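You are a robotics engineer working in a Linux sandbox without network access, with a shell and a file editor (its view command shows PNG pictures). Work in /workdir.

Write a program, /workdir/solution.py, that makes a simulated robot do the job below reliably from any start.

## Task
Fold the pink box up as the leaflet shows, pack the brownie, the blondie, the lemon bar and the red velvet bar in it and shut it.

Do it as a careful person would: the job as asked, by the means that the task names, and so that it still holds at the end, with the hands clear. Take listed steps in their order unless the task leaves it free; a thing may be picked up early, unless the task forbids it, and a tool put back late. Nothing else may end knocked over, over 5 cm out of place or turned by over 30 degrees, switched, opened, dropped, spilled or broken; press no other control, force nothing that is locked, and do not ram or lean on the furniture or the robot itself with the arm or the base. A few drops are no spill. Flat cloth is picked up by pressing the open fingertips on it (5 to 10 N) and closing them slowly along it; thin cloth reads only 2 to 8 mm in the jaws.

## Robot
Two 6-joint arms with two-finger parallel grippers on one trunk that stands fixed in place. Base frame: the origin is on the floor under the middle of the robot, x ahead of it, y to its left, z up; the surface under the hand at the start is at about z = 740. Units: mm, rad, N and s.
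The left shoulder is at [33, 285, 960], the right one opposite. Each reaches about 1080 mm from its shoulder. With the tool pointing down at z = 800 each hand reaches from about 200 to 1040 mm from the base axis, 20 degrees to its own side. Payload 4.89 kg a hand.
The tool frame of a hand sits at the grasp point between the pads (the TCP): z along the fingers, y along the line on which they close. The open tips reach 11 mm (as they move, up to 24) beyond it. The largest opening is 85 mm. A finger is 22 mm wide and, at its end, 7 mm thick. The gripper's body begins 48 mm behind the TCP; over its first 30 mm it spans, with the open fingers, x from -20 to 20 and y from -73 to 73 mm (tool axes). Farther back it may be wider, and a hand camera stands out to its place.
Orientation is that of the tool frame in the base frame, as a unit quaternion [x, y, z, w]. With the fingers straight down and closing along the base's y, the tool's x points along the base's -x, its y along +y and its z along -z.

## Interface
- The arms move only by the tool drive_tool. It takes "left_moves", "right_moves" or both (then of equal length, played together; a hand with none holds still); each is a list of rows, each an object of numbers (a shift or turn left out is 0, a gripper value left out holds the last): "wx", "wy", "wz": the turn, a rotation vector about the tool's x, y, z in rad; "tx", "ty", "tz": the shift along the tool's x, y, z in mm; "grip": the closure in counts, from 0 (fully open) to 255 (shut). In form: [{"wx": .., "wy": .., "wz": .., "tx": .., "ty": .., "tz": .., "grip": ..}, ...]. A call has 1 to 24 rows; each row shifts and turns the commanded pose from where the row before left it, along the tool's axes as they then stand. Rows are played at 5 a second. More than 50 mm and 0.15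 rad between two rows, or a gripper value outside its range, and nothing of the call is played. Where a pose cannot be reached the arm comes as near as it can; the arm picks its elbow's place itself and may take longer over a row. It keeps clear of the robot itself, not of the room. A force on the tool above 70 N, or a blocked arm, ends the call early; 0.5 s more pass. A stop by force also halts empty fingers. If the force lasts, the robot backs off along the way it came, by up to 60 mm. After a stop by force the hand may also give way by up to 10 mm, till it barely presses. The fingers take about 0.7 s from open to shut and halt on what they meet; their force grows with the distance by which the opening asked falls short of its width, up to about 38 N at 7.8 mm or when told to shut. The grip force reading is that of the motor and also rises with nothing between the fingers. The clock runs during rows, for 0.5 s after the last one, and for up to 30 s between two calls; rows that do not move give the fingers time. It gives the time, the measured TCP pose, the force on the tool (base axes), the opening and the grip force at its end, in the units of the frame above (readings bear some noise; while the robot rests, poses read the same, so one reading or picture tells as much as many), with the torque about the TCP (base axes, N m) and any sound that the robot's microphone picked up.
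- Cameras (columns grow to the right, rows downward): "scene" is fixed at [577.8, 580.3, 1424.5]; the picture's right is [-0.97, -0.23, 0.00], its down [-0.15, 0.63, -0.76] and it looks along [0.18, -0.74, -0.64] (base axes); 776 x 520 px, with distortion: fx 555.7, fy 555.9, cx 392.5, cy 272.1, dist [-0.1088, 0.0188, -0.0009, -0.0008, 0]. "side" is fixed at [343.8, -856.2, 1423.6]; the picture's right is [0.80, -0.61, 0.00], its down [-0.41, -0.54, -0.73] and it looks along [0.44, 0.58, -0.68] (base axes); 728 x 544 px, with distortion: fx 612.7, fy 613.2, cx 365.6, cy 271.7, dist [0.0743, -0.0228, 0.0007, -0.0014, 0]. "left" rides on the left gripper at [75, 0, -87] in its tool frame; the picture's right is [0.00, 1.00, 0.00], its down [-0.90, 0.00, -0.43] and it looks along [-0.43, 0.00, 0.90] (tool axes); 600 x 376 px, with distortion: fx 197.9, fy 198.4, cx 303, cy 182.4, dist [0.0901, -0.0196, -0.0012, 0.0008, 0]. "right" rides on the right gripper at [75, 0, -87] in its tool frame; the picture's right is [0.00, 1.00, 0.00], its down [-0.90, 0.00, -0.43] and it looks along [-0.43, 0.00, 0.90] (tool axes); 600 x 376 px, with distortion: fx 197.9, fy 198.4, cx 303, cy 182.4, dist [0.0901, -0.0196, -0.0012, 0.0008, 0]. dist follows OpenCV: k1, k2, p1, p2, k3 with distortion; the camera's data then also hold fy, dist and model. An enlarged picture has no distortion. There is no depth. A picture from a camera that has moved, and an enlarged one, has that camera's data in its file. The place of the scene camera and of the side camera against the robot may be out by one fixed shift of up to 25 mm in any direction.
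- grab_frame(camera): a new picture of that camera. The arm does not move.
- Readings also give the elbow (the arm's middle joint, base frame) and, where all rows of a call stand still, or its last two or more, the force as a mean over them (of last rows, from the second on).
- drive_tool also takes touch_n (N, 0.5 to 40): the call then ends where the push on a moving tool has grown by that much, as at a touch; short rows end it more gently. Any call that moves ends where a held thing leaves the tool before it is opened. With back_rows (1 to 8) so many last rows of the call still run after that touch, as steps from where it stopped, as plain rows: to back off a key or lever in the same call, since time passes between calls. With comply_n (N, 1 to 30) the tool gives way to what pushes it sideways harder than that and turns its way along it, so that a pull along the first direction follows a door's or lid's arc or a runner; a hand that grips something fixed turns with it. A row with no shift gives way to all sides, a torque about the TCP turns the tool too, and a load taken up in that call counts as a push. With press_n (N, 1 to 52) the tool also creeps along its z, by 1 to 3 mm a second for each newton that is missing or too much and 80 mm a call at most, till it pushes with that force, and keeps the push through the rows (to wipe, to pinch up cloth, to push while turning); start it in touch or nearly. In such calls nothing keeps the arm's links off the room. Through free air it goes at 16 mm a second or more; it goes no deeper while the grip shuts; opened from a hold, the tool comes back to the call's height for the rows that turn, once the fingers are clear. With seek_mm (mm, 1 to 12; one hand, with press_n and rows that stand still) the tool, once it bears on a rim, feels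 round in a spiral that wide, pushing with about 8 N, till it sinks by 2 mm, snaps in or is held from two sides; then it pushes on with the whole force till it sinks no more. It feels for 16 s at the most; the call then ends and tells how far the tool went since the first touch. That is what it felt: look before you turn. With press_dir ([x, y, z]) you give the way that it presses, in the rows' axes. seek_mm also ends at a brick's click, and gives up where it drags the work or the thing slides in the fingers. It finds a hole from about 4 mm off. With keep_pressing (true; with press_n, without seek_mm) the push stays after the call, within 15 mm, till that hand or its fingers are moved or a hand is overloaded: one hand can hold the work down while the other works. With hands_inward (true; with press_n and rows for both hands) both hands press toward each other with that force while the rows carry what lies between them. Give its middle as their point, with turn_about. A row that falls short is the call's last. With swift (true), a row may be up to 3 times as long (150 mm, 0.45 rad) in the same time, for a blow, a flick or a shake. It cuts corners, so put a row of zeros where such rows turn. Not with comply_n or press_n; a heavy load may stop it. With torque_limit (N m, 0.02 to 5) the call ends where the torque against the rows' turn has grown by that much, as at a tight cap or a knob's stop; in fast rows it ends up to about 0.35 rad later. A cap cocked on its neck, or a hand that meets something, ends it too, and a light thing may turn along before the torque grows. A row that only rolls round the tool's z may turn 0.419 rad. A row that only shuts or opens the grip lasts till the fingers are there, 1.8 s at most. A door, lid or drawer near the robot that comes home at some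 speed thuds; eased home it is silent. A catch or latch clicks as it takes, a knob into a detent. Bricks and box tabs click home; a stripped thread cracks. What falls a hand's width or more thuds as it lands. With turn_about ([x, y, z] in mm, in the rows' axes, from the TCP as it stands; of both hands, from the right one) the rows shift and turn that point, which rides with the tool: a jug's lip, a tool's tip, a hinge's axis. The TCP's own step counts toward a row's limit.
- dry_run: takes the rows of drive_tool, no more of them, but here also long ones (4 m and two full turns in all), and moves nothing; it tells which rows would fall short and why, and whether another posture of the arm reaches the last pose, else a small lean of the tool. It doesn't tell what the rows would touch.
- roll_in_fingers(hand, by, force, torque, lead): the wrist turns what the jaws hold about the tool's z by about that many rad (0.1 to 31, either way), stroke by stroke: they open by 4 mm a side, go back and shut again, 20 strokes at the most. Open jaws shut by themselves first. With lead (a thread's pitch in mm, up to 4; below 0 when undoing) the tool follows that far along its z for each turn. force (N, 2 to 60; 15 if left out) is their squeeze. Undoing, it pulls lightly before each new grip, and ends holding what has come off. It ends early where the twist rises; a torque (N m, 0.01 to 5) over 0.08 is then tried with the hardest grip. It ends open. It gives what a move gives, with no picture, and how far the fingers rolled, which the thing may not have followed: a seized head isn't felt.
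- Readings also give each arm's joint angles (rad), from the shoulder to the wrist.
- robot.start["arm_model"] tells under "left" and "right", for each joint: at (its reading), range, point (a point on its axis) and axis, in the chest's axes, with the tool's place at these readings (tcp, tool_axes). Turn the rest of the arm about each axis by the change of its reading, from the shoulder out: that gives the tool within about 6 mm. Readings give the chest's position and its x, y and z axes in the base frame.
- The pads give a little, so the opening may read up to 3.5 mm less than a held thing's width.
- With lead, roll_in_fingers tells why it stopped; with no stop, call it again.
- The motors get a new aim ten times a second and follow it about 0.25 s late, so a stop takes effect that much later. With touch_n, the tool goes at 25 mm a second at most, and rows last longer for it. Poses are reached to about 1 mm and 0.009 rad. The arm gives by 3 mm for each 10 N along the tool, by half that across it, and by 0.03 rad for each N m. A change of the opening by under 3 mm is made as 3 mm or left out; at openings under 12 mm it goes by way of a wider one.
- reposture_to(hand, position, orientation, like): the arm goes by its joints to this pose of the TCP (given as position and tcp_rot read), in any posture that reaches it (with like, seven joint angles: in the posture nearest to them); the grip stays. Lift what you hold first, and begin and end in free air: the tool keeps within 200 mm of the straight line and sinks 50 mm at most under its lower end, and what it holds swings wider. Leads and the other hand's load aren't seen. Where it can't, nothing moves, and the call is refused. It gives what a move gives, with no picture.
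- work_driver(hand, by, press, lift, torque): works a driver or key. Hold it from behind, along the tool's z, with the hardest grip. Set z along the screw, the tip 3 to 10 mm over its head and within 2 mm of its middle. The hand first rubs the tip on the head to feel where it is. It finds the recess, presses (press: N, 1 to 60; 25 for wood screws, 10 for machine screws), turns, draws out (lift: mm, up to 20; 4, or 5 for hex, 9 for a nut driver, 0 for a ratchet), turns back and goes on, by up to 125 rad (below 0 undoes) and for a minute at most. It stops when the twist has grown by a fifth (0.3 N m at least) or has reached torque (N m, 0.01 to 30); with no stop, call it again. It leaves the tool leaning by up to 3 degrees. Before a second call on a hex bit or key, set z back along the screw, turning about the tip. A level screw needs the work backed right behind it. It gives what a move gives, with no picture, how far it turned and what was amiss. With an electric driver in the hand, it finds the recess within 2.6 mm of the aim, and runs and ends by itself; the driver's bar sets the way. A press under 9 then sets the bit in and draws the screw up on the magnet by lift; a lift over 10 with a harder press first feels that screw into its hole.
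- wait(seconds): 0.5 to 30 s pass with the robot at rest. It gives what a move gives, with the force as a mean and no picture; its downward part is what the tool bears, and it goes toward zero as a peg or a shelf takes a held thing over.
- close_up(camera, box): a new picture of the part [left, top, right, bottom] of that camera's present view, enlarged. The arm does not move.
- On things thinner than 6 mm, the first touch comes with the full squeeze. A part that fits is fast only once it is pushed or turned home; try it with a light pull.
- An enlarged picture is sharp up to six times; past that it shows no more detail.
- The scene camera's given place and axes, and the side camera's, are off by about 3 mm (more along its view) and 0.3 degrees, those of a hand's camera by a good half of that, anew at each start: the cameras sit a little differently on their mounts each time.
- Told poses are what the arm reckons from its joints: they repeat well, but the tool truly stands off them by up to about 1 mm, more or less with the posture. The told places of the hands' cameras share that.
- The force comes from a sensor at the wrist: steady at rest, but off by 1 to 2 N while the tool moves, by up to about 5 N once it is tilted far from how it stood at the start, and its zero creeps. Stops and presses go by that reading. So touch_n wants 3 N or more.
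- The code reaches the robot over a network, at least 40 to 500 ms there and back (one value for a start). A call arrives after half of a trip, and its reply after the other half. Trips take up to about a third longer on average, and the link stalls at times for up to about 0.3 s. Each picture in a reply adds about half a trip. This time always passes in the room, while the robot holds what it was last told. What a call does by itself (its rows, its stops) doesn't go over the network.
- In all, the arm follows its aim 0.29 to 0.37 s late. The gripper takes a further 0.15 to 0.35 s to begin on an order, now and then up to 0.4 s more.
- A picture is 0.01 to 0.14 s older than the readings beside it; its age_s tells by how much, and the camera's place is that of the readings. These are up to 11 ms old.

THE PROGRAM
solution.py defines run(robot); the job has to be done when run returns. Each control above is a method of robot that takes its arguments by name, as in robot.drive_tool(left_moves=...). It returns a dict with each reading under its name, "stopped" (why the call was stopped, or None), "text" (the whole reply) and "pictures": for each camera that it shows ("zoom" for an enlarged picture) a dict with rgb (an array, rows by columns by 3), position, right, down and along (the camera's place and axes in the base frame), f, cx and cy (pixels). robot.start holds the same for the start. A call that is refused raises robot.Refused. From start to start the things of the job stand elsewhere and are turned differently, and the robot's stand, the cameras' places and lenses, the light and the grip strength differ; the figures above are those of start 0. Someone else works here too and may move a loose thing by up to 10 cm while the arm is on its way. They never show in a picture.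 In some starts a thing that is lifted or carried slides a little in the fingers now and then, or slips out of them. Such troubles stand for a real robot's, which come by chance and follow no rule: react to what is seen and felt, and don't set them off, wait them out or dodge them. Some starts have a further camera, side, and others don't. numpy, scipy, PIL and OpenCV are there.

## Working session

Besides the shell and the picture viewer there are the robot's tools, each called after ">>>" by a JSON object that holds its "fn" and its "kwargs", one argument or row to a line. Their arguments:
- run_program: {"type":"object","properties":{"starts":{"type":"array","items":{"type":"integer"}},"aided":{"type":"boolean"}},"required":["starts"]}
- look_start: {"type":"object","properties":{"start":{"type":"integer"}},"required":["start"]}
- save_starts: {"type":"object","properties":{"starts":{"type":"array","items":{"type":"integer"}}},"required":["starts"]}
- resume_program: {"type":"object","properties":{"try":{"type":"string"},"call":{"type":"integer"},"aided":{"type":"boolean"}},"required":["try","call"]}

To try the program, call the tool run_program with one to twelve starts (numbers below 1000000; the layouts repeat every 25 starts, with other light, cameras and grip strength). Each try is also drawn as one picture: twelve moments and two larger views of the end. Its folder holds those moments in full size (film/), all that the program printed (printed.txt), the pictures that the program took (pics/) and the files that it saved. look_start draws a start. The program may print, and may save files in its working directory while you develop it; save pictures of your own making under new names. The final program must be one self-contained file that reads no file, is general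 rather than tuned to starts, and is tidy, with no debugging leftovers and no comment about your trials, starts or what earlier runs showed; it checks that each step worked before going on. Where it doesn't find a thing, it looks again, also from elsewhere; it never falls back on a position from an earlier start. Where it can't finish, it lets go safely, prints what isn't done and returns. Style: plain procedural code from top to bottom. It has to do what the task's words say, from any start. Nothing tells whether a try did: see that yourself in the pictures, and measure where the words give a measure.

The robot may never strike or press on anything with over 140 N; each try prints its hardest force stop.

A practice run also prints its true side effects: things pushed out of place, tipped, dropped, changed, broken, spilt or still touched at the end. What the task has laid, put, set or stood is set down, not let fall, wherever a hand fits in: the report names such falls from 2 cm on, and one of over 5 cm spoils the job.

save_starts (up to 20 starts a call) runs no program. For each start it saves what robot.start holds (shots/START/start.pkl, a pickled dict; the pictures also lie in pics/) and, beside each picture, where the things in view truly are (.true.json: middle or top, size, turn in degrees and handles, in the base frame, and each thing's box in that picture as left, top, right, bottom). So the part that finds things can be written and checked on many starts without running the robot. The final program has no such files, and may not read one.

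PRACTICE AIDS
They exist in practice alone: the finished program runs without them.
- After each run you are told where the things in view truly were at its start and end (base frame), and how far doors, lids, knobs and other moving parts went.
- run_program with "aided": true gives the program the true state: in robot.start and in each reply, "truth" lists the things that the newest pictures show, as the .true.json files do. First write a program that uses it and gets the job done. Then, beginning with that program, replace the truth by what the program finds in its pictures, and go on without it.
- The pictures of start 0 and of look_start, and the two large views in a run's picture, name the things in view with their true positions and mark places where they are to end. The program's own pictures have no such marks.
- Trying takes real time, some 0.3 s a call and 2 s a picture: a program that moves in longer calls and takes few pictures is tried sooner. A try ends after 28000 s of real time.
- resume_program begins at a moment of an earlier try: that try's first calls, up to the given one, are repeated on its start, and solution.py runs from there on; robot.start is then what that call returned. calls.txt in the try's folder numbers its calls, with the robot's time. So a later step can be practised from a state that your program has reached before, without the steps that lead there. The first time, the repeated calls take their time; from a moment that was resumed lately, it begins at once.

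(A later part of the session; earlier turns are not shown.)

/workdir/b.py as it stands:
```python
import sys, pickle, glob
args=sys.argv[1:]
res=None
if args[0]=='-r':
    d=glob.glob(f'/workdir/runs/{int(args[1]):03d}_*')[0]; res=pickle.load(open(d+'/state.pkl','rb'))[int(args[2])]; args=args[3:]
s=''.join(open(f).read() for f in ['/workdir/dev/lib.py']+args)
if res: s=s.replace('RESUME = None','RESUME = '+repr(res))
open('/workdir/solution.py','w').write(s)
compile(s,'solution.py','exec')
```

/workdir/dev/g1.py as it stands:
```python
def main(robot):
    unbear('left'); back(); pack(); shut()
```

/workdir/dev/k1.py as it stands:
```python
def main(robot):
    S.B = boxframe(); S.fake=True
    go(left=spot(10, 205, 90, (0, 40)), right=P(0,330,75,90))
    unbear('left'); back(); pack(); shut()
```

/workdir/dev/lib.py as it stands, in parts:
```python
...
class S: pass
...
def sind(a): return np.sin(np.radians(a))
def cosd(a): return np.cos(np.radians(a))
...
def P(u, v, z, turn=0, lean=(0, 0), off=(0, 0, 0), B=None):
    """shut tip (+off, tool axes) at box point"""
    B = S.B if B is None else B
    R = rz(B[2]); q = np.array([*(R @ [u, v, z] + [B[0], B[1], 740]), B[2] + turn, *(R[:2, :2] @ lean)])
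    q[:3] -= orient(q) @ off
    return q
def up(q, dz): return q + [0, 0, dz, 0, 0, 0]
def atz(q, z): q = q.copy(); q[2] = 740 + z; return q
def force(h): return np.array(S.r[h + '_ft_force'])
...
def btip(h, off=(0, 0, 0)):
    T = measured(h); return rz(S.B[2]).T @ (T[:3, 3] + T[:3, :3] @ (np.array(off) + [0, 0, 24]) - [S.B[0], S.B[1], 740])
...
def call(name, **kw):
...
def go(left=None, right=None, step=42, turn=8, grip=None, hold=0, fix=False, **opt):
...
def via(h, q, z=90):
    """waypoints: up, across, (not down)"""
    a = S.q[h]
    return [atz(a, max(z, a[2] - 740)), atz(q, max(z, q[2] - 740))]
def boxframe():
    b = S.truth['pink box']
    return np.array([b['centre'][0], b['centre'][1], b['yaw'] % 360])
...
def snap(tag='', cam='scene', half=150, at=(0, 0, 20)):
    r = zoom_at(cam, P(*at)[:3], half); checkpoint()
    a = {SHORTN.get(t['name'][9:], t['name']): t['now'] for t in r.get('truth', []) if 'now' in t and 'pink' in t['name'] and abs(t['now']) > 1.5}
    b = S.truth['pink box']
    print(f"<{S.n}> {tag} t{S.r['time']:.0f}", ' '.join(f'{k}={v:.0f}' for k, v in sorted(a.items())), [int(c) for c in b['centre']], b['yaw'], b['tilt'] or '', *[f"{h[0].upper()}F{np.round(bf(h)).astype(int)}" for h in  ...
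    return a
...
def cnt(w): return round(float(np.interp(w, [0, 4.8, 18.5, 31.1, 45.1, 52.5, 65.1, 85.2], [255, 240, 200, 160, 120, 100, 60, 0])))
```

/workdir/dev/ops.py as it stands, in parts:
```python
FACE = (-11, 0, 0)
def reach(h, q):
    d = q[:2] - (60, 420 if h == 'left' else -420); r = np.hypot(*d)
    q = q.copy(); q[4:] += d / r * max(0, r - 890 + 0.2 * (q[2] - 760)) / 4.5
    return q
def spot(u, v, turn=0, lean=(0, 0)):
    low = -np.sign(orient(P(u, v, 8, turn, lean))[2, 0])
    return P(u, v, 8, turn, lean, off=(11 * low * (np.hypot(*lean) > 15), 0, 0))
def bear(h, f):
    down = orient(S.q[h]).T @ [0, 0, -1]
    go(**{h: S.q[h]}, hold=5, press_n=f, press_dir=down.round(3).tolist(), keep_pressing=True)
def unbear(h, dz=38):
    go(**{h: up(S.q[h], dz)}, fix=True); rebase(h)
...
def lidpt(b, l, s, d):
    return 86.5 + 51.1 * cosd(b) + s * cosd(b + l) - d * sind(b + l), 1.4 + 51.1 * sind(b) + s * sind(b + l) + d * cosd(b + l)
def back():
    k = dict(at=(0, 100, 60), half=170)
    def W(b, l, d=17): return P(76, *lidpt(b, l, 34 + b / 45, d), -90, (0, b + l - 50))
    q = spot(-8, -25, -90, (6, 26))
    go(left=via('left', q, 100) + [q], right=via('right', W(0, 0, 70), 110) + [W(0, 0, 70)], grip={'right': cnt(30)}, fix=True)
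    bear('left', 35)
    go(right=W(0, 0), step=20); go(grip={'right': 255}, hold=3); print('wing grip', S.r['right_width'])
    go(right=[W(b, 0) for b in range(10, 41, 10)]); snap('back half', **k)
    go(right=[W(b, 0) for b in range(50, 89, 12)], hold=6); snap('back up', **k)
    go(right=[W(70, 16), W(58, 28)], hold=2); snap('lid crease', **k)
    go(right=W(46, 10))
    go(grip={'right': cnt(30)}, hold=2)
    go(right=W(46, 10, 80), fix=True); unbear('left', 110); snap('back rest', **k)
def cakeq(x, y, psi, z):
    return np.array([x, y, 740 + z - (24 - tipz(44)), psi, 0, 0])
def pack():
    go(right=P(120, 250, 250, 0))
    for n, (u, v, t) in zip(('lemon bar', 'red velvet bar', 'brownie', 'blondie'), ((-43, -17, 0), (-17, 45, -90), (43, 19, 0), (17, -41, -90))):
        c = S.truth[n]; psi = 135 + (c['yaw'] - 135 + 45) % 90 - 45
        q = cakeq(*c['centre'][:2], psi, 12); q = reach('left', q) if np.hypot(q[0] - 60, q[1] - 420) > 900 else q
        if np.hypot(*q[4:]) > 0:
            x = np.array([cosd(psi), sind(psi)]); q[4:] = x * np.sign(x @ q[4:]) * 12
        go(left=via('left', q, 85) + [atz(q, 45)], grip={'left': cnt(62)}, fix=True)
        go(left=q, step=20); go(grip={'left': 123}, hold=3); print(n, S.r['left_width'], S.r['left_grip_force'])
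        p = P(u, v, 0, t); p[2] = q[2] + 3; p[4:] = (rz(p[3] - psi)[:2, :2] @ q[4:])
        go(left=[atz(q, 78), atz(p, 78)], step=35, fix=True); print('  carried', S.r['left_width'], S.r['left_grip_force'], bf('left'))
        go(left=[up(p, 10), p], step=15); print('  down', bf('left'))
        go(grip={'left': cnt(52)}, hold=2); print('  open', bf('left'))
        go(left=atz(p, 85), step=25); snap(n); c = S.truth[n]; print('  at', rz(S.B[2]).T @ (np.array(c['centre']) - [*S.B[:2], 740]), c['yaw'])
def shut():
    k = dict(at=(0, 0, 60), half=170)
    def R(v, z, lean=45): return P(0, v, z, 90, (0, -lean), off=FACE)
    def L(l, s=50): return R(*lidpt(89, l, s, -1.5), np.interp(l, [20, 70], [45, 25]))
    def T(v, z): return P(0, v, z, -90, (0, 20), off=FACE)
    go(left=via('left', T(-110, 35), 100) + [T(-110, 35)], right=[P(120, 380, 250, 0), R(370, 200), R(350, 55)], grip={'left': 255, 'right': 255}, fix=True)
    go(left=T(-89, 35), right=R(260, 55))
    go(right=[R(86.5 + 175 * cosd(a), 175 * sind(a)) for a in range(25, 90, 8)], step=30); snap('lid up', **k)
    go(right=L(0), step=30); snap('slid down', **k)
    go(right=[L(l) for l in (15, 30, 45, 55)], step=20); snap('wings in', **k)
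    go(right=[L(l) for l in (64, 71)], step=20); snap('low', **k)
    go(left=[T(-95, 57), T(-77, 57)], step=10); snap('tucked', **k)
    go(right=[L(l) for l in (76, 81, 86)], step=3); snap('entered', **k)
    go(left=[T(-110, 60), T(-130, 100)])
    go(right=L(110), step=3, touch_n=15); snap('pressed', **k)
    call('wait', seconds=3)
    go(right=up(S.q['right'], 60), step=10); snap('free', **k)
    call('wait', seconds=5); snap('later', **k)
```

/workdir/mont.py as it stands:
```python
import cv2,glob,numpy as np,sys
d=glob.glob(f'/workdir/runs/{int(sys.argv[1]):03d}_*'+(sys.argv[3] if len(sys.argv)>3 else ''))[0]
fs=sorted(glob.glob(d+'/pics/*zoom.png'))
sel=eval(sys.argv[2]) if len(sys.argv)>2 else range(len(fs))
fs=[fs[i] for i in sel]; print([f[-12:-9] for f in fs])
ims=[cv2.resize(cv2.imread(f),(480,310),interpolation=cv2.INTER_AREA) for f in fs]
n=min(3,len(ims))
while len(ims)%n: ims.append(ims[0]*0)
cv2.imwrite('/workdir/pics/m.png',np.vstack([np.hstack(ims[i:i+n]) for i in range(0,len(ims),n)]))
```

View /workdir/pics/m.png

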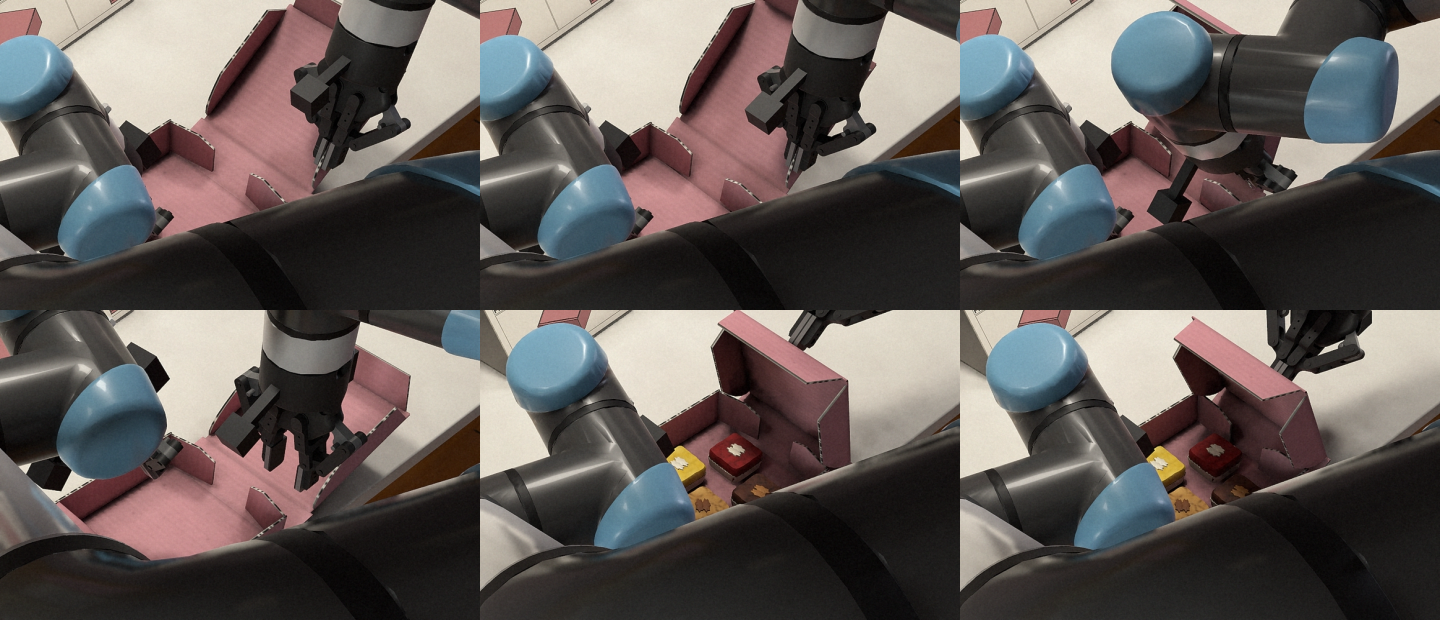

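```bash
cd /workdir
python3 - <<'EOF'
s=open('dev/ops.py').read()
i=s.index('def back():'); j=s.index('def cakeq')
s=s[:i]+'''def firm(s, top=168):
    def E(a, r=40, z=22): return reach('right', P(s * (78.6 - r * sind(a) + 12.4 * cosd(a)), 83.2 + r * cosd(a) + 7 * sind(a), z, 0))
    go(right=via('right', E(50), 75) + [E(50, z=60)], fix=True)
    go(right=[E(b) for b in np.linspace(50, top, 8)], hold=10); snap('ear over', at=(0, 60, 20))
    go(right=[E(top - 25), E(top - 50), E(top - 80), E(top - 100), E(top - 100, z=80)]); snap('ear rest', at=(0, 60, 20))
def back():
    k = dict(at=(0, 100, 60), half=170)
    def W(b, l, d=17): return P(76, *lidpt(b, l, 34 + b / 45, d), -90, (0, b + l - 50))
    q = spot(-5, -30, -90, (0, 28))
    go(left=via('left', q, 100) + [q], right=P(0, 250, 110, 0), fix=True)
    bear('left', 25)
    firm(-1); firm(1)
    go(right=via('right', W(0, 0, 70), 110) + [W(0, 0, 70)], grip={'right': cnt(30)}, fix=True)
    go(right=W(0, 0), step=20); go(grip={'right': 255}, hold=3); print('wing grip', S.r['right_width'])
    go(right=[W(b, 0) for b in range(10, 31, 10)]); snap('back half', **k)
    go(right=[W(b, 0) for b in range(40, 61, 10)], hold=6); snap('back up', **k)
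    go(right=W(30, 0))
    go(grip={'right': cnt(30)}, hold=2)
    go(right=W(30, 0, 80), fix=True); snap('back rest', **k)
    go(right=[P(120, 380, 250, -20), RR(370, 200), RR(360, 50)], grip={'right': 255}, fix=True)
    go(right=[RR(260, 40)] + [RR(86.5 + 175 * cosd(a), 175 * sind(a)) for a in range(17, 90, 8)], step=30); snap('lid up', **k)
    go(right=LL(0), step=30, hold=5); snap('slid down', **k)
    go(right=[LL(12), LL(28)], step=20, hold=3); snap('lid crease', **k)
    go(right=[LL(0), RR(200, 70), RR(330, 100), RR(330, 220)], fix=True); unbear('left', 110); snap('open rest', **k)
def RR(v, z, lean=45): return P(0, v, z, 90, (0, -lean), off=FACE)
def LL(l, s=50): return RR(*lidpt(89, l, s, -1.5), np.interp(l, [20, 70], [45, 25]))
'''+s[j:]
s=s.replace("    go(right=P(120, 250, 250, 0))\n","")
s=s.replace("right=[P(120, 380, 250, 0), R(370, 200), R(350, 55)]","right=[R(370, 200), R(350, 55)]")
open('dev/ops.py','w').write(s)
EOF
python3 b.py dev/ops.py dev/k1.py && python3 fake.py 181,687,-92,181 181,745,-31,180 | grep  "FAKE\|==\|time"; python3 b.py -r 26 152 dev/ops.py dev/g1.py
```

```text
== start [181.0, 687.0, -92.0, 181.0]
   FAKE call 3 {'clear': (-10, 'body', 'link', 11)}
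   FAKE call 7 {'clear': (5, 'link', 'link', 7)}
   FAKE call 9 {'clear': (14, 'link', 'link', 0)}
   FAKE call 12 {'clear': (5, 'link', 'link', 7)}
   FAKE call 14 {'clear': (13, 'link', 'link', 0)}
time 147 worst (-10.087266029421187, 'body', 'link', 11)
== start [181.0, 745.0, -31.0, 180.0]
   FAKE call 3 {'clear': (-10, 'body', 'link', 11)}
   FAKE call 7 {'clear': (5, 'link', 'link', 7)}
   FAKE call 9 {'clear': (14, 'link', 'link', 0)}
   FAKE call 12 {'clear': (5, 'link', 'link', 7)}
   FAKE call 14 {'clear': (13, 'link', 'link', 0)}
time 145 worst (-10.090093033401814, 'body', 'link', 11)
```

```bash
cd /workdir && python3 - <<'EOF'
s=open('dev/ops.py').read()
s=s.replace("""    q = spot(-5, -30, -90, (0, 28))
    go(left=via('left', q, 100) + [q], right=P(0, 250, 110, 0), fix=True)
    bear('left', 25)
    firm(-1); firm(1)
""","""    go(left=via('left', P(0, -83, 80), 100) + [P(0, -83, 80)], grip={'left': cnt(30)}, fix=True)
    go(left=P(0, -83, 25), step=20); go(grip={'left': 255}, hold=3)
    go(right=P(0, 300, 110, 0))
    firm(-1); firm(1)
    go(right=P(60, 150, 110, 0), grip={'left': cnt(30)})
    q = spot(-5, -25, -90, (0, 26))
    go(left=via('left', q, 80)); go(left=[atz(q, 40), q], grip={'left': 255})
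    bear('left', 25)
""")
open('dev/ops.py','w').write(s)
EOF
python3 b.py dev/ops.py dev/k1.py && python3 fake.py 181,687,-92,181 181,745,-31,180 | grep  "FAKE\|==\|time"; python3 b.py -r 26 152 dev/ops.py dev/g1.py
```

```text
== start [181.0, 687.0, -92.0, 181.0]
time 154 worst (25.209556806731946, 'link', 'link', 5)
== start [181.0, 745.0, -31.0, 180.0]
time 152 worst (25.190664578080714, 'link', 'link', 5)
```

>>> {"fn": "resume_program", "kwargs": {
  "try": "026_start181",
  "call": 152,
  "aided": true
}}

```text
start 181: the program ran to its end; ended at 410 s after 96 calls; force stops 0; side effects: treat box lid is still touched; picture: runs/030_start181/film.png
truly, at the start (base frame, mm): pink box middle [737.0, -62.0, 741.0], turned 175.0 degrees; brownie middle [864.0, 246.0, 753.0], turned -81.0 degrees; pink box inside top [737.0, -64.0, 743.0], turned 175.0 degrees; blondie middle [919.0, 82.0, 753.0], turned -46.0 degrees; lemon bar middle [739.0, 204.0, 753.0], turned -145.0 degrees; red velvet bar middle [673.0, 279.0, 753.0], turned -77.0 degrees; pink box right back ear middle [621.0, -165.0, 741.0], turned to 0.0 degrees (shut 90.0, open 0.0); pink box right side middle [630.0, -54.0, 741.0], turned to -0.0 degrees (shut 90.0, open 0.0); pink box right lid wing middle [622.0, -276.0, 741.0], turned to 0.0 degrees (shut 90.0, open 0.0); pink box back wall middle [728.0, -174.0, 741.0], turned to -0.0 degrees (shut 90.0, open 0.0); teal stop peg middle [750.0, 445.0, 761.0], turned 180.0 degrees; peg block middle [750.0, 445.0, 747.0], turned -90.0 degrees; pink box lid middle [719.0, -281.0, 741.0], turned to 0.0 degrees (shut 90.0, open 0.0); pink box right front ear middle [639.0, 58.0, 741.0], turned to -0.0 degrees (shut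 90.0, open 0.0); letter t tile middle [715.0, 515.0, 752.0], turned -102.0 degrees; letter a tile middle [785.0, 515.0, 752.0], turned -70.0 degrees
truly, at the end (base frame, mm): pink box middle [683.0, -92.0, 741.0], turned 180.0 degrees; brownie middle [638.0, -108.0, 756.0], turned 0.0 degrees; pink box inside top [683.0, -93.0, 743.0], turned 180.0 degrees; blondie middle [664.0, -49.0, 756.0], turned -90.0 degrees; lemon bar middle [726.0, -72.0, 756.0], turned -92.0 degrees; red velvet bar middle [697.0, -134.0, 756.0], turned -90.0 degrees; pink box lid middle [683.0, -138.0, 852.0], turned to 56.7 degrees (shut 90.0, open 0.0); pink box right lid wing middle [606.0, -120.0, 841.0], turned to 89.7 degrees (shut 90.0, open 0.0); pink box wall top middle [683.0, -8.0, 793.0], turned to 83.1 degrees (shut 90.0, open 0.0); pink box left lid wing middle [758.0, -121.0, 841.0], turned to 95.5 degrees (shut 90.0, open 0.0); pink box lid flap middle [683.0, -65.0, 923.0], turned to 20.9 degrees (shut 90.0, open 0.0); pink box front wall middle [683.0, -5.0, 767.0], turned to 89.5 degrees (shut 90.0, open 0.0); pink box inner wall middle [683.0, -12.0, 768.0], turned to 96.0 degrees (shut 90.0, open 0.0); pink box back wall middle [683.0, -185.0, 766.0], turned to 74.6 degrees (shut 90.0, open 0.0); pink box right front ear middle [631.0, -8.0, 768.0], turned to 89.6 degrees (shut 90.0, open 0.0); pink box right back ear middle [629.0, -175.0, 767.0], turned to 88.4 degrees (shut 90.0, open 0.0)
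truly, parts that move: pink box right back ear turns from 90 (shut) to 0 (open) degrees: 0 at the start, 0 to 167 on the way, 88.4 at the end; pink box right side turns from 90 (shut) to 0 (open) degrees: -0 at the start, -0 to 89 on the way, 89 at the end; pink box right lid wing turns from 90 (shut) to 0 (open) degrees: 0 at the start, 0 to 95.7 on the way, 89.7 at the end; pink box back wall turns from 90 (shut) to 0 (open) degrees: -0 at the start, -0.2 to 90.6 on the way, 74.6 at the end; pink box lid turns from 90 (shut) to 0 (open) degrees: 0 at the start, -1 to 87.7 on the way, 56.7 at the end; pink box right front ear turns from 90 (shut) to 0 (open) degrees: -0 at the start, -0 to 89.6 on the way, 89.6 at the end; pink box lid flap turns from 90 (shut) to 0 (open) degrees: 60.2 at the start, 12.5 to 75.2 on the way, 20.9 at the end; pink box left lid wing turns from 90 (shut) to 0 (open) degrees: 95.7 at the start, 95.5 to 95.7 on the way, 95.5 at the end
7 0.1 1.7]
  open [ 1.1  0.3 -0.3]
<202> lemon bar t335 back=36 eFB=92 eNB=92 far=90 flap=60 h3=96 lid=7 near=89 wF=96 wN=90 [683, -95, 741] 180.0  LF[0 0 0] RF[0 0 2]
  at [-44. -17.  16.] -90.0
red velvet bar 42.4 1.7
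  [206] fix left [-1.3 -0.1 -0.1]
  carried 42.4 1.4 [ 1.1 -0.2 -1.8]
  [207] stopped: stopped in row 5 (left hand): the held thing left the tool; the commanded pose is now the measured one
  down [ 0.1 -0.2 -0.5]
  open [-0.1 -0.1 -0.4]
<210> red velvet bar t351 back=36 eFB=92 eNB=92 far=90 flap=60 h1=90 h2=83 h3=96 lid=7 near=89 wF=96 [683, -95, 741] 180.0  LF[1 0 0] RF[0 0 2]
  at [-18.  45.  16.] -90.0
brownie 42.4 1.0
  [214] fix left [-1.3 -0.1  0.1]
  carried 42.4 1.4 [ 0.1 -0.2 -0.5]
  down [ 0.3  0.6 -0.4]
  open [0.2 0.2 0. ]
<218> brownie t366 back=36 eFB=92 eNB=92 far=90 flap=60 h1=90 h2=83 h3=96 lid=7 near=89 wN=90 [683, -95, 741] 180.0  LF[0 0 0] RF[0 0 2]
  at [42. 19. 16.] 0.0
blondie 42.8 1.4
  carried 42.8 1.0 [-0.1 -0.  -0.2]
  [223] stopped: stopped in row 5 (left hand): the held thing left the tool; the commanded pose is now the measured one
  down [0.2 0.7 1. ]
  open [0.1 0.6 0.2]
<226> blondie t381 back=36 eFB=92 eNB=92 far=90 flap=60 h3=96 lid=7 near=89 wF=96 wN=90 [683, -95, 741] 180.0  LF[0 0 0] RF[0 0 2]
  at [ 16. -41.  16.] -90.0
<230> lid up t388 back=81 eFB=92 eNB=92 far=90 flap=60 h3=96 lid=13 near=89 wF=96 wN=90 [683, -95, 741] 180.0  LF[0 0 0] RF[0 1 2]
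<232> slid down t390 back=83 eFB=92 eNB=92 far=90 flap=60 h3=96 lid=14 near=89 wF=96 wN=90 [683, -95, 741] 180.0  LF[0 0 0] RF[0 1 3]
<234> wings in t391 back=91 eFB=92 eNB=92 far=90 flap=60 h3=96 lid=50 near=89 wF=96 wN=90 [683, -92, 741] 180.0  LF[0 0 0] RF[-2  2  3]
<236> low t392 back=91 eFB=92 eNB=92 far=90 flap=60 h3=96 lid=66 near=89 wF=96 wN=90 [683, -92, 741] 180.0  LF[ 0 -1  0] RF[0 2 5]
<238> tucked t394 back=91 eFB=92 eNB=92 flap=75 h1=90 h2=83 h3=96 lid=64 near=89 wF=96 wN=90 [683, -92, 741] 180.0  LF[ 0 -3  0] RF[1 4 8]
<240> entered t396 back=91 eFB=93 eNB=93 flap=74 h1=90 h2=83 h3=96 lid=64 near=89 wF=96 wN=90 [683, -92, 741] 180.0  LF[-2 -5 -1] RF[ 8 12 34]
<243> pressed t399 back=90 eFB=92 eNB=92 flap=19 h1=90 h2=83 h3=96 lid=87 near=89 wF=96 wN=90 [683, -92, 741] 180.0  LF[0 2 0] RF[0 1 6]
<246> free t404 back=75 eNB=88 eNF=90 flap=21 h1=90 h2=83 h3=96 lid=57 wF=96 wN=90 [683, -92, 741] 180.0  LF[0 1 0] RF[0 0 1]
<248> later t410 back=75 eNB=88 eNF=90 flap=21 h1=90 h2=83 h3=96 lid=57 wF=96 wN=90 [683, -92, 741] 180.0  LF[0 1 0] RF[0 0 1]
```

```bash
cd /workdir && head -22 runs/030_start181/printed.txt | cut -c1-170; python3 mont.py 30 "[-9,-7,-6,-5,-4,-3]"
```

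```text
  [153] fix left [  0.2  -0.9 -27.5]
<161> ear over t262 eFB=164 eNB=77 far=90 flap=60 h3=97 near=89 wF=96 wN=96 [682, -94, 742] -180.0  LF[0 0 1] RF[0 1 0]
<163> ear rest t265 eFB=92 eNB=77 far=90 flap=60 h3=97 near=89 wF=96 wN=96 [682, -94, 742] -180.0  LF[0 0 0] RF[-1  0  0]
<166> ear over t271 eFB=92 eNB=167 far=90 flap=60 h3=97 near=89 wF=96 wN=96 [681, -94, 742] -180.0  LF[1 0 0] RF[-1  0  0]
<168> ear rest t273 eFB=92 eNB=92 far=90 flap=60 h3=97 near=89 wF=96 wN=96 [682, -94, 742] -180.0  LF[ 0  0 -1] RF[0 0 0]
wing grip 2.8
<177> back half t292 back=30 eFB=92 eNB=92 far=90 flap=60 h3=96 near=89 wF=96 wN=90 [682, -95, 741] -180.0  LF[ 5  0 24] RF[-1  0 -3]
<179> back up t295 back=60 eFB=92 eNB=92 far=90 flap=60 h3=96 near=89 wF=96 wN=90 [682, -95, 741] 180.0  LF[ 5  1 24] RF[-2  1 -5]
  [182] fix right [-0.3  0.2 -1. ]
<183> back rest t300 back=19 eFB=92 eNB=92 far=90 flap=60 h3=96 near=89 wF=96 wN=90 [682, -95, 741] 180.0  LF[ 3  0 24] RF[0 0 1]
  [185] fix right [ 0.1 -0.3  1.1]
<187> lid up t312 back=84 eFB=92 eNB=92 far=90 flap=60 h3=96 lid=9 near=89 wF=96 wN=90 [683, -95, 741] 180.0  LF[ 3  1 26] RF[1 1 3]
<189> slid down t314 back=86 eFB=92 eNB=92 far=90 flap=60 h3=96 lid=7 near=89 wF=96 wN=90 [683, -95, 741] 180.0  LF[ 3  1 26] RF[0 1 2]
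<191> lid crease t316 back=91 eFB=92 eNB=92 far=90 flap=60 h3=96 lid=24 near=89 wF=96 wN=90 [683, -95, 741] 180.0  LF[ 3  1 26] RF[0 3 3]
  [193] fix left [ -0.7  -0.3 -12.1]
<194> open rest t320 back=37 eFB=92 eNB=92 far=90 flap=60 h1=90 h2=83 h3=96 near=89 wF=96 [683, -95, 741] 180.0  LF[-1  1  0] RF[0 0 2]
lemon bar 44.8 0.4
  carried 44.4 0.4 [ 0.8  0.1 -0.6]
  down [0.7 0.1 1.7]
  open [ 1.1  0.3 -0.3]
<202> lemon bar t335 back=36 eFB=92 eNB=92 far=90 flap=60 h3=96 lid=7 near=89 wF=96 wN=90 [683, -95, 741] 180.0  LF[0 0 0] RF[0 0 2]
  at [-44. -17.  16.] -90.0
['278', '283', '285', '287', '289', '292']
```

View /workdir/pics/m.png

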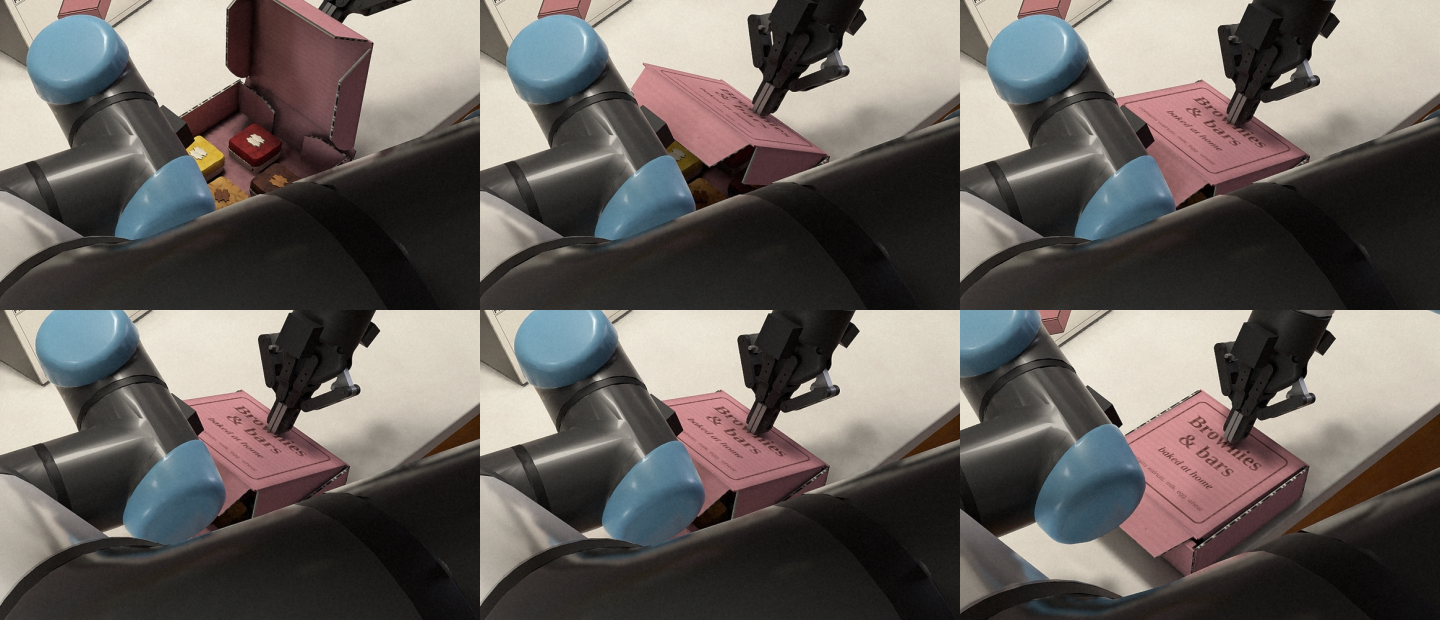

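```bash
cd /workdir
cat >> dev/ops.py <<'EOF'
def tuck():
    k = dict(at=(0, 0, 60), half=170)
    def O(w, s=62): return RR(87 - s * cosd(w) + 1.5 * sind(w), 52.5 + s * sind(w) + 1.5 * cosd(w), 25)
    def om():
        p = btip('right', FACE); return np.degrees(np.arctan2(p[2] - 54, 87 - p[1]))
    def T(v, z): return P(0, v, z, -90, (0, 30), off=FACE)
    go(right=O(40), step=10)
    go(left=[T(-125, 50), T(-130, 110)], right=[O(30), O(17)], step=20, hold=1); w = om(); print('omega', w)
    snap('low', **k)
    F = np.array([87 - 163 * cosd(w), 52.5 + 163 * sind(w)])
    def A(a, r=30): return T(*(F + [-r * cosd(a) - 1.4 * sind(a), -r * sind(a) + 1.4 * cosd(a)]))
    go(left=[A(10), A(35), A(50), A(65), A(78), A(90)], step=10, hold=1); snap('tucked', **k); print(om(), btip('left', FACE))
    go(right=O(10), left=T(-73, F[1] - 32), step=3); snap('entered', **k); print(om())
    go(left=[T(-110, 75), T(-130, 100)]); snap('left away', **k)
    go(right=[O(5, 80), O(3, 110)], step=15)
    go(right=O(-6, 110), step=3, touch_n=12); snap('pressed', **k)
    call('wait', seconds=3)
    go(right=up(S.q['right'], 60), step=10); snap('free', **k)
    call('wait', seconds=5); snap('later', **k)
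EOF
cat > dev/g1.py <<'EOF'
def main(robot):
    S.B = boxframe()
    tuck()
EOF
python3 b.py -r 30 234 dev/ops.py dev/g1.py
```

```text
(no output)
```

>>> {"fn": "resume_program", "kwargs": {
  "try": "030_start181",
  "call": 234,
  "aided": true
}}

```text
start 181: the program ran to its end; ended at 415 s after 18 calls; force stops 0; side effects: none; picture: runs/031_start181/film.png
truly, at the start (base frame, mm): pink box middle [737.0, -62.0, 741.0], turned 175.0 degrees; brownie middle [864.0, 246.0, 753.0], turned -81.0 degrees; pink box inside top [737.0, -64.0, 743.0], turned 175.0 degrees; blondie middle [919.0, 82.0, 753.0], turned -46.0 degrees; lemon bar middle [739.0, 204.0, 753.0], turned -145.0 degrees; red velvet bar middle [673.0, 279.0, 753.0], turned -77.0 degrees; pink box right back ear middle [621.0, -165.0, 741.0], turned to 0.0 degrees (shut 90.0, open 0.0); pink box right side middle [630.0, -54.0, 741.0], turned to -0.0 degrees (shut 90.0, open 0.0); pink box right lid wing middle [622.0, -276.0, 741.0], turned to 0.0 degrees (shut 90.0, open 0.0); pink box back wall middle [728.0, -174.0, 741.0], turned to -0.0 degrees (shut 90.0, open 0.0); teal stop peg middle [750.0, 445.0, 761.0], turned 180.0 degrees; peg block middle [750.0, 445.0, 747.0], turned -90.0 degrees; pink box lid middle [719.0, -281.0, 741.0], turned to 0.0 degrees (shut 90.0, open 0.0); pink box right front ear middle [639.0, 58.0, 741.0], turned to -0.0 degrees (shut 90.0, open 0.0); letter t tile middle [715.0, 515.0, 752.0], turned -102.0 degrees; letter a tile middle [785.0, 515.0, 752.0], turned -70.0 degrees
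truly, at the end (base frame, mm): pink box middle [683.0, -92.0, 741.0], turned 180.0 degrees; brownie middle [638.0, -109.0, 756.0], turned 0.0 degrees; blondie middle [664.0, -49.0, 756.0], turned -90.0 degrees; pink box lid middle [683.0, -99.0, 789.0], turned to 94.3 degrees (shut 90.0, open 0.0); pink box wall top middle [683.0, -9.0, 793.0], turned to 83.2 degrees (shut 90.0, open 0.0); pink box front wall middle [683.0, -5.0, 767.0], turned to 89.5 degrees (shut 90.0, open 0.0); pink box inner wall middle [683.0, -12.0, 768.0], turned to 96.0 degrees (shut 90.0, open 0.0); pink box lid flap middle [683.0, -17.0, 765.0], turned to 85.6 degrees (shut 90.0, open 0.0); pink box left lid wing middle [758.0, -97.0, 769.0], turned to 95.5 degrees (shut 90.0, open 0.0); pink box right lid wing middle [606.0, -96.0, 769.0], turned to 89.7 degrees (shut 90.0, open 0.0); pink box right side middle [601.0, -92.0, 767.0], turned to 89.6 degrees (shut 90.0, open 0.0); pink box left side middle [764.0, -92.0, 767.0], turned to 89.6 degrees (shut 90.0, open 0.0); pink box back wall middle [682.0, -180.0, 767.0], turned to 88.0 degrees (shut 90.0, open 0.0); pink box right back ear middle [629.0, -175.0, 767.0], turned to 89.9 degrees (shut 90.0, open 0.0); pink box left back ear middle [735.0, -176.0, 767.0], turned to 89.9 degrees (shut 90.0, open 0.0); teal stop peg middle [750.0, 445.0, 761.0], turned 180.0 degrees
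truly, parts that move: pink box right back ear turns from 90 (shut) to 0 (open) degrees: 0 at the start, 0 to 167 on the way, 89.9 at the end; pink box right side turns from 90 (shut) to 0 (open) degrees: -0 at the start, -0 to 89.6 on the way, 89.6 at the end; pink box right lid wing turns from 90 (shut) to 0 (open) degrees: 0 at the start, 0 to 95.7 on the way, 89.7 at the end; pink box back wall turns from 90 (shut) to 0 (open) degrees: -0 at the start, -0.2 to 90.6 on the way, 88 at the end; pink box lid turns from 90 (shut) to 0 (open) degrees: 0 at the start, -1 to 94.3 on the way, 94.3 at the end; pink box right front ear turns from 90 (shut) to 0 (open) degrees: -0 at the start, -0 to 89.6 on the way, 89.6 at the end; pink box lid flap turns from 90 (shut) to 0 (open) degrees: 60.2 at the start, 59.8 to 104.6 on the way, 85.6 at the end; pink box left lid wing turns from 90 (shut) to 0 (open) degrees: 95.7 at the start, 95.5 to 95.7 on the way, 95.5 at the end
omega 17.749878298104544
<238> low t394 back=90 eFB=92 eNB=92 eNF=90 far=90 flap=60 h1=90 h2=83 h3=96 lid=74 near=89 wF=96 wN=90 [683, -92, 741] 180.0  LF[-1  1  0] RF[1 1 4]
<240> tucked t398 back=88 eFB=92 eNB=92 far=90 flap=105 h1=90 h2=83 h3=96 lid=77 near=89 wF=96 wN=90 [683, -92, 741] 180.0  LF[-1 -1 -1] RF[0 2 4]
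18.06378346790917 [  0.1 -70.4  72.1]
<242> entered t399 back=89 eFB=92 eNB=92 far=90 flap=101 h1=90 h2=83 h3=96 lid=80 near=89 wF=96 wN=90 [683, -92, 741] 180.0  LF[ 0 -3  0] RF[ 2  4 12]
14.50067958672081
<244> left away t400 back=89 eFB=92 eNB=92 eNF=90 far=90 flap=92 h1=90 h2=83 h3=96 lid=86 near=89 wF=96 wN=90 [683, -92, 741] 180.0  LF[-1  1  0] RF[0 1 4]
<247> pressed t403 back=89 eFB=92 eNB=92 far=90 flap=87 h1=90 h2=83 h3=96 lid=93 near=90 wF=96 wN=90 [683, -92, 741] 180.0  LF[0 2 0] RF[-1  1  3]
<250> free t409 back=88 eFB=90 eNB=90 far=90 flap=86 h1=90 h2=83 h3=96 lid=94 near=90 wF=96 wN=90 [683, -92, 741] 180.0  LF[0 2 0] RF[0 0 1]
<252> later t415 back=88 eFB=90 eNB=90 far=90 flap=86 h1=90 h2=83 h3=96 lid=94 near=90 wF=96 wN=90 [683, -92, 741] 180.0  LF[0 2 0] RF[0 0 1]
```

```bash
cd /workdir
cp dev/ops.py dev/ops_v1.py; python3 mont.py 31 "[-7,-6,-5,-4,-3,-1]"
```

```text
['288', '290', '292', '294', '297', '302']
```

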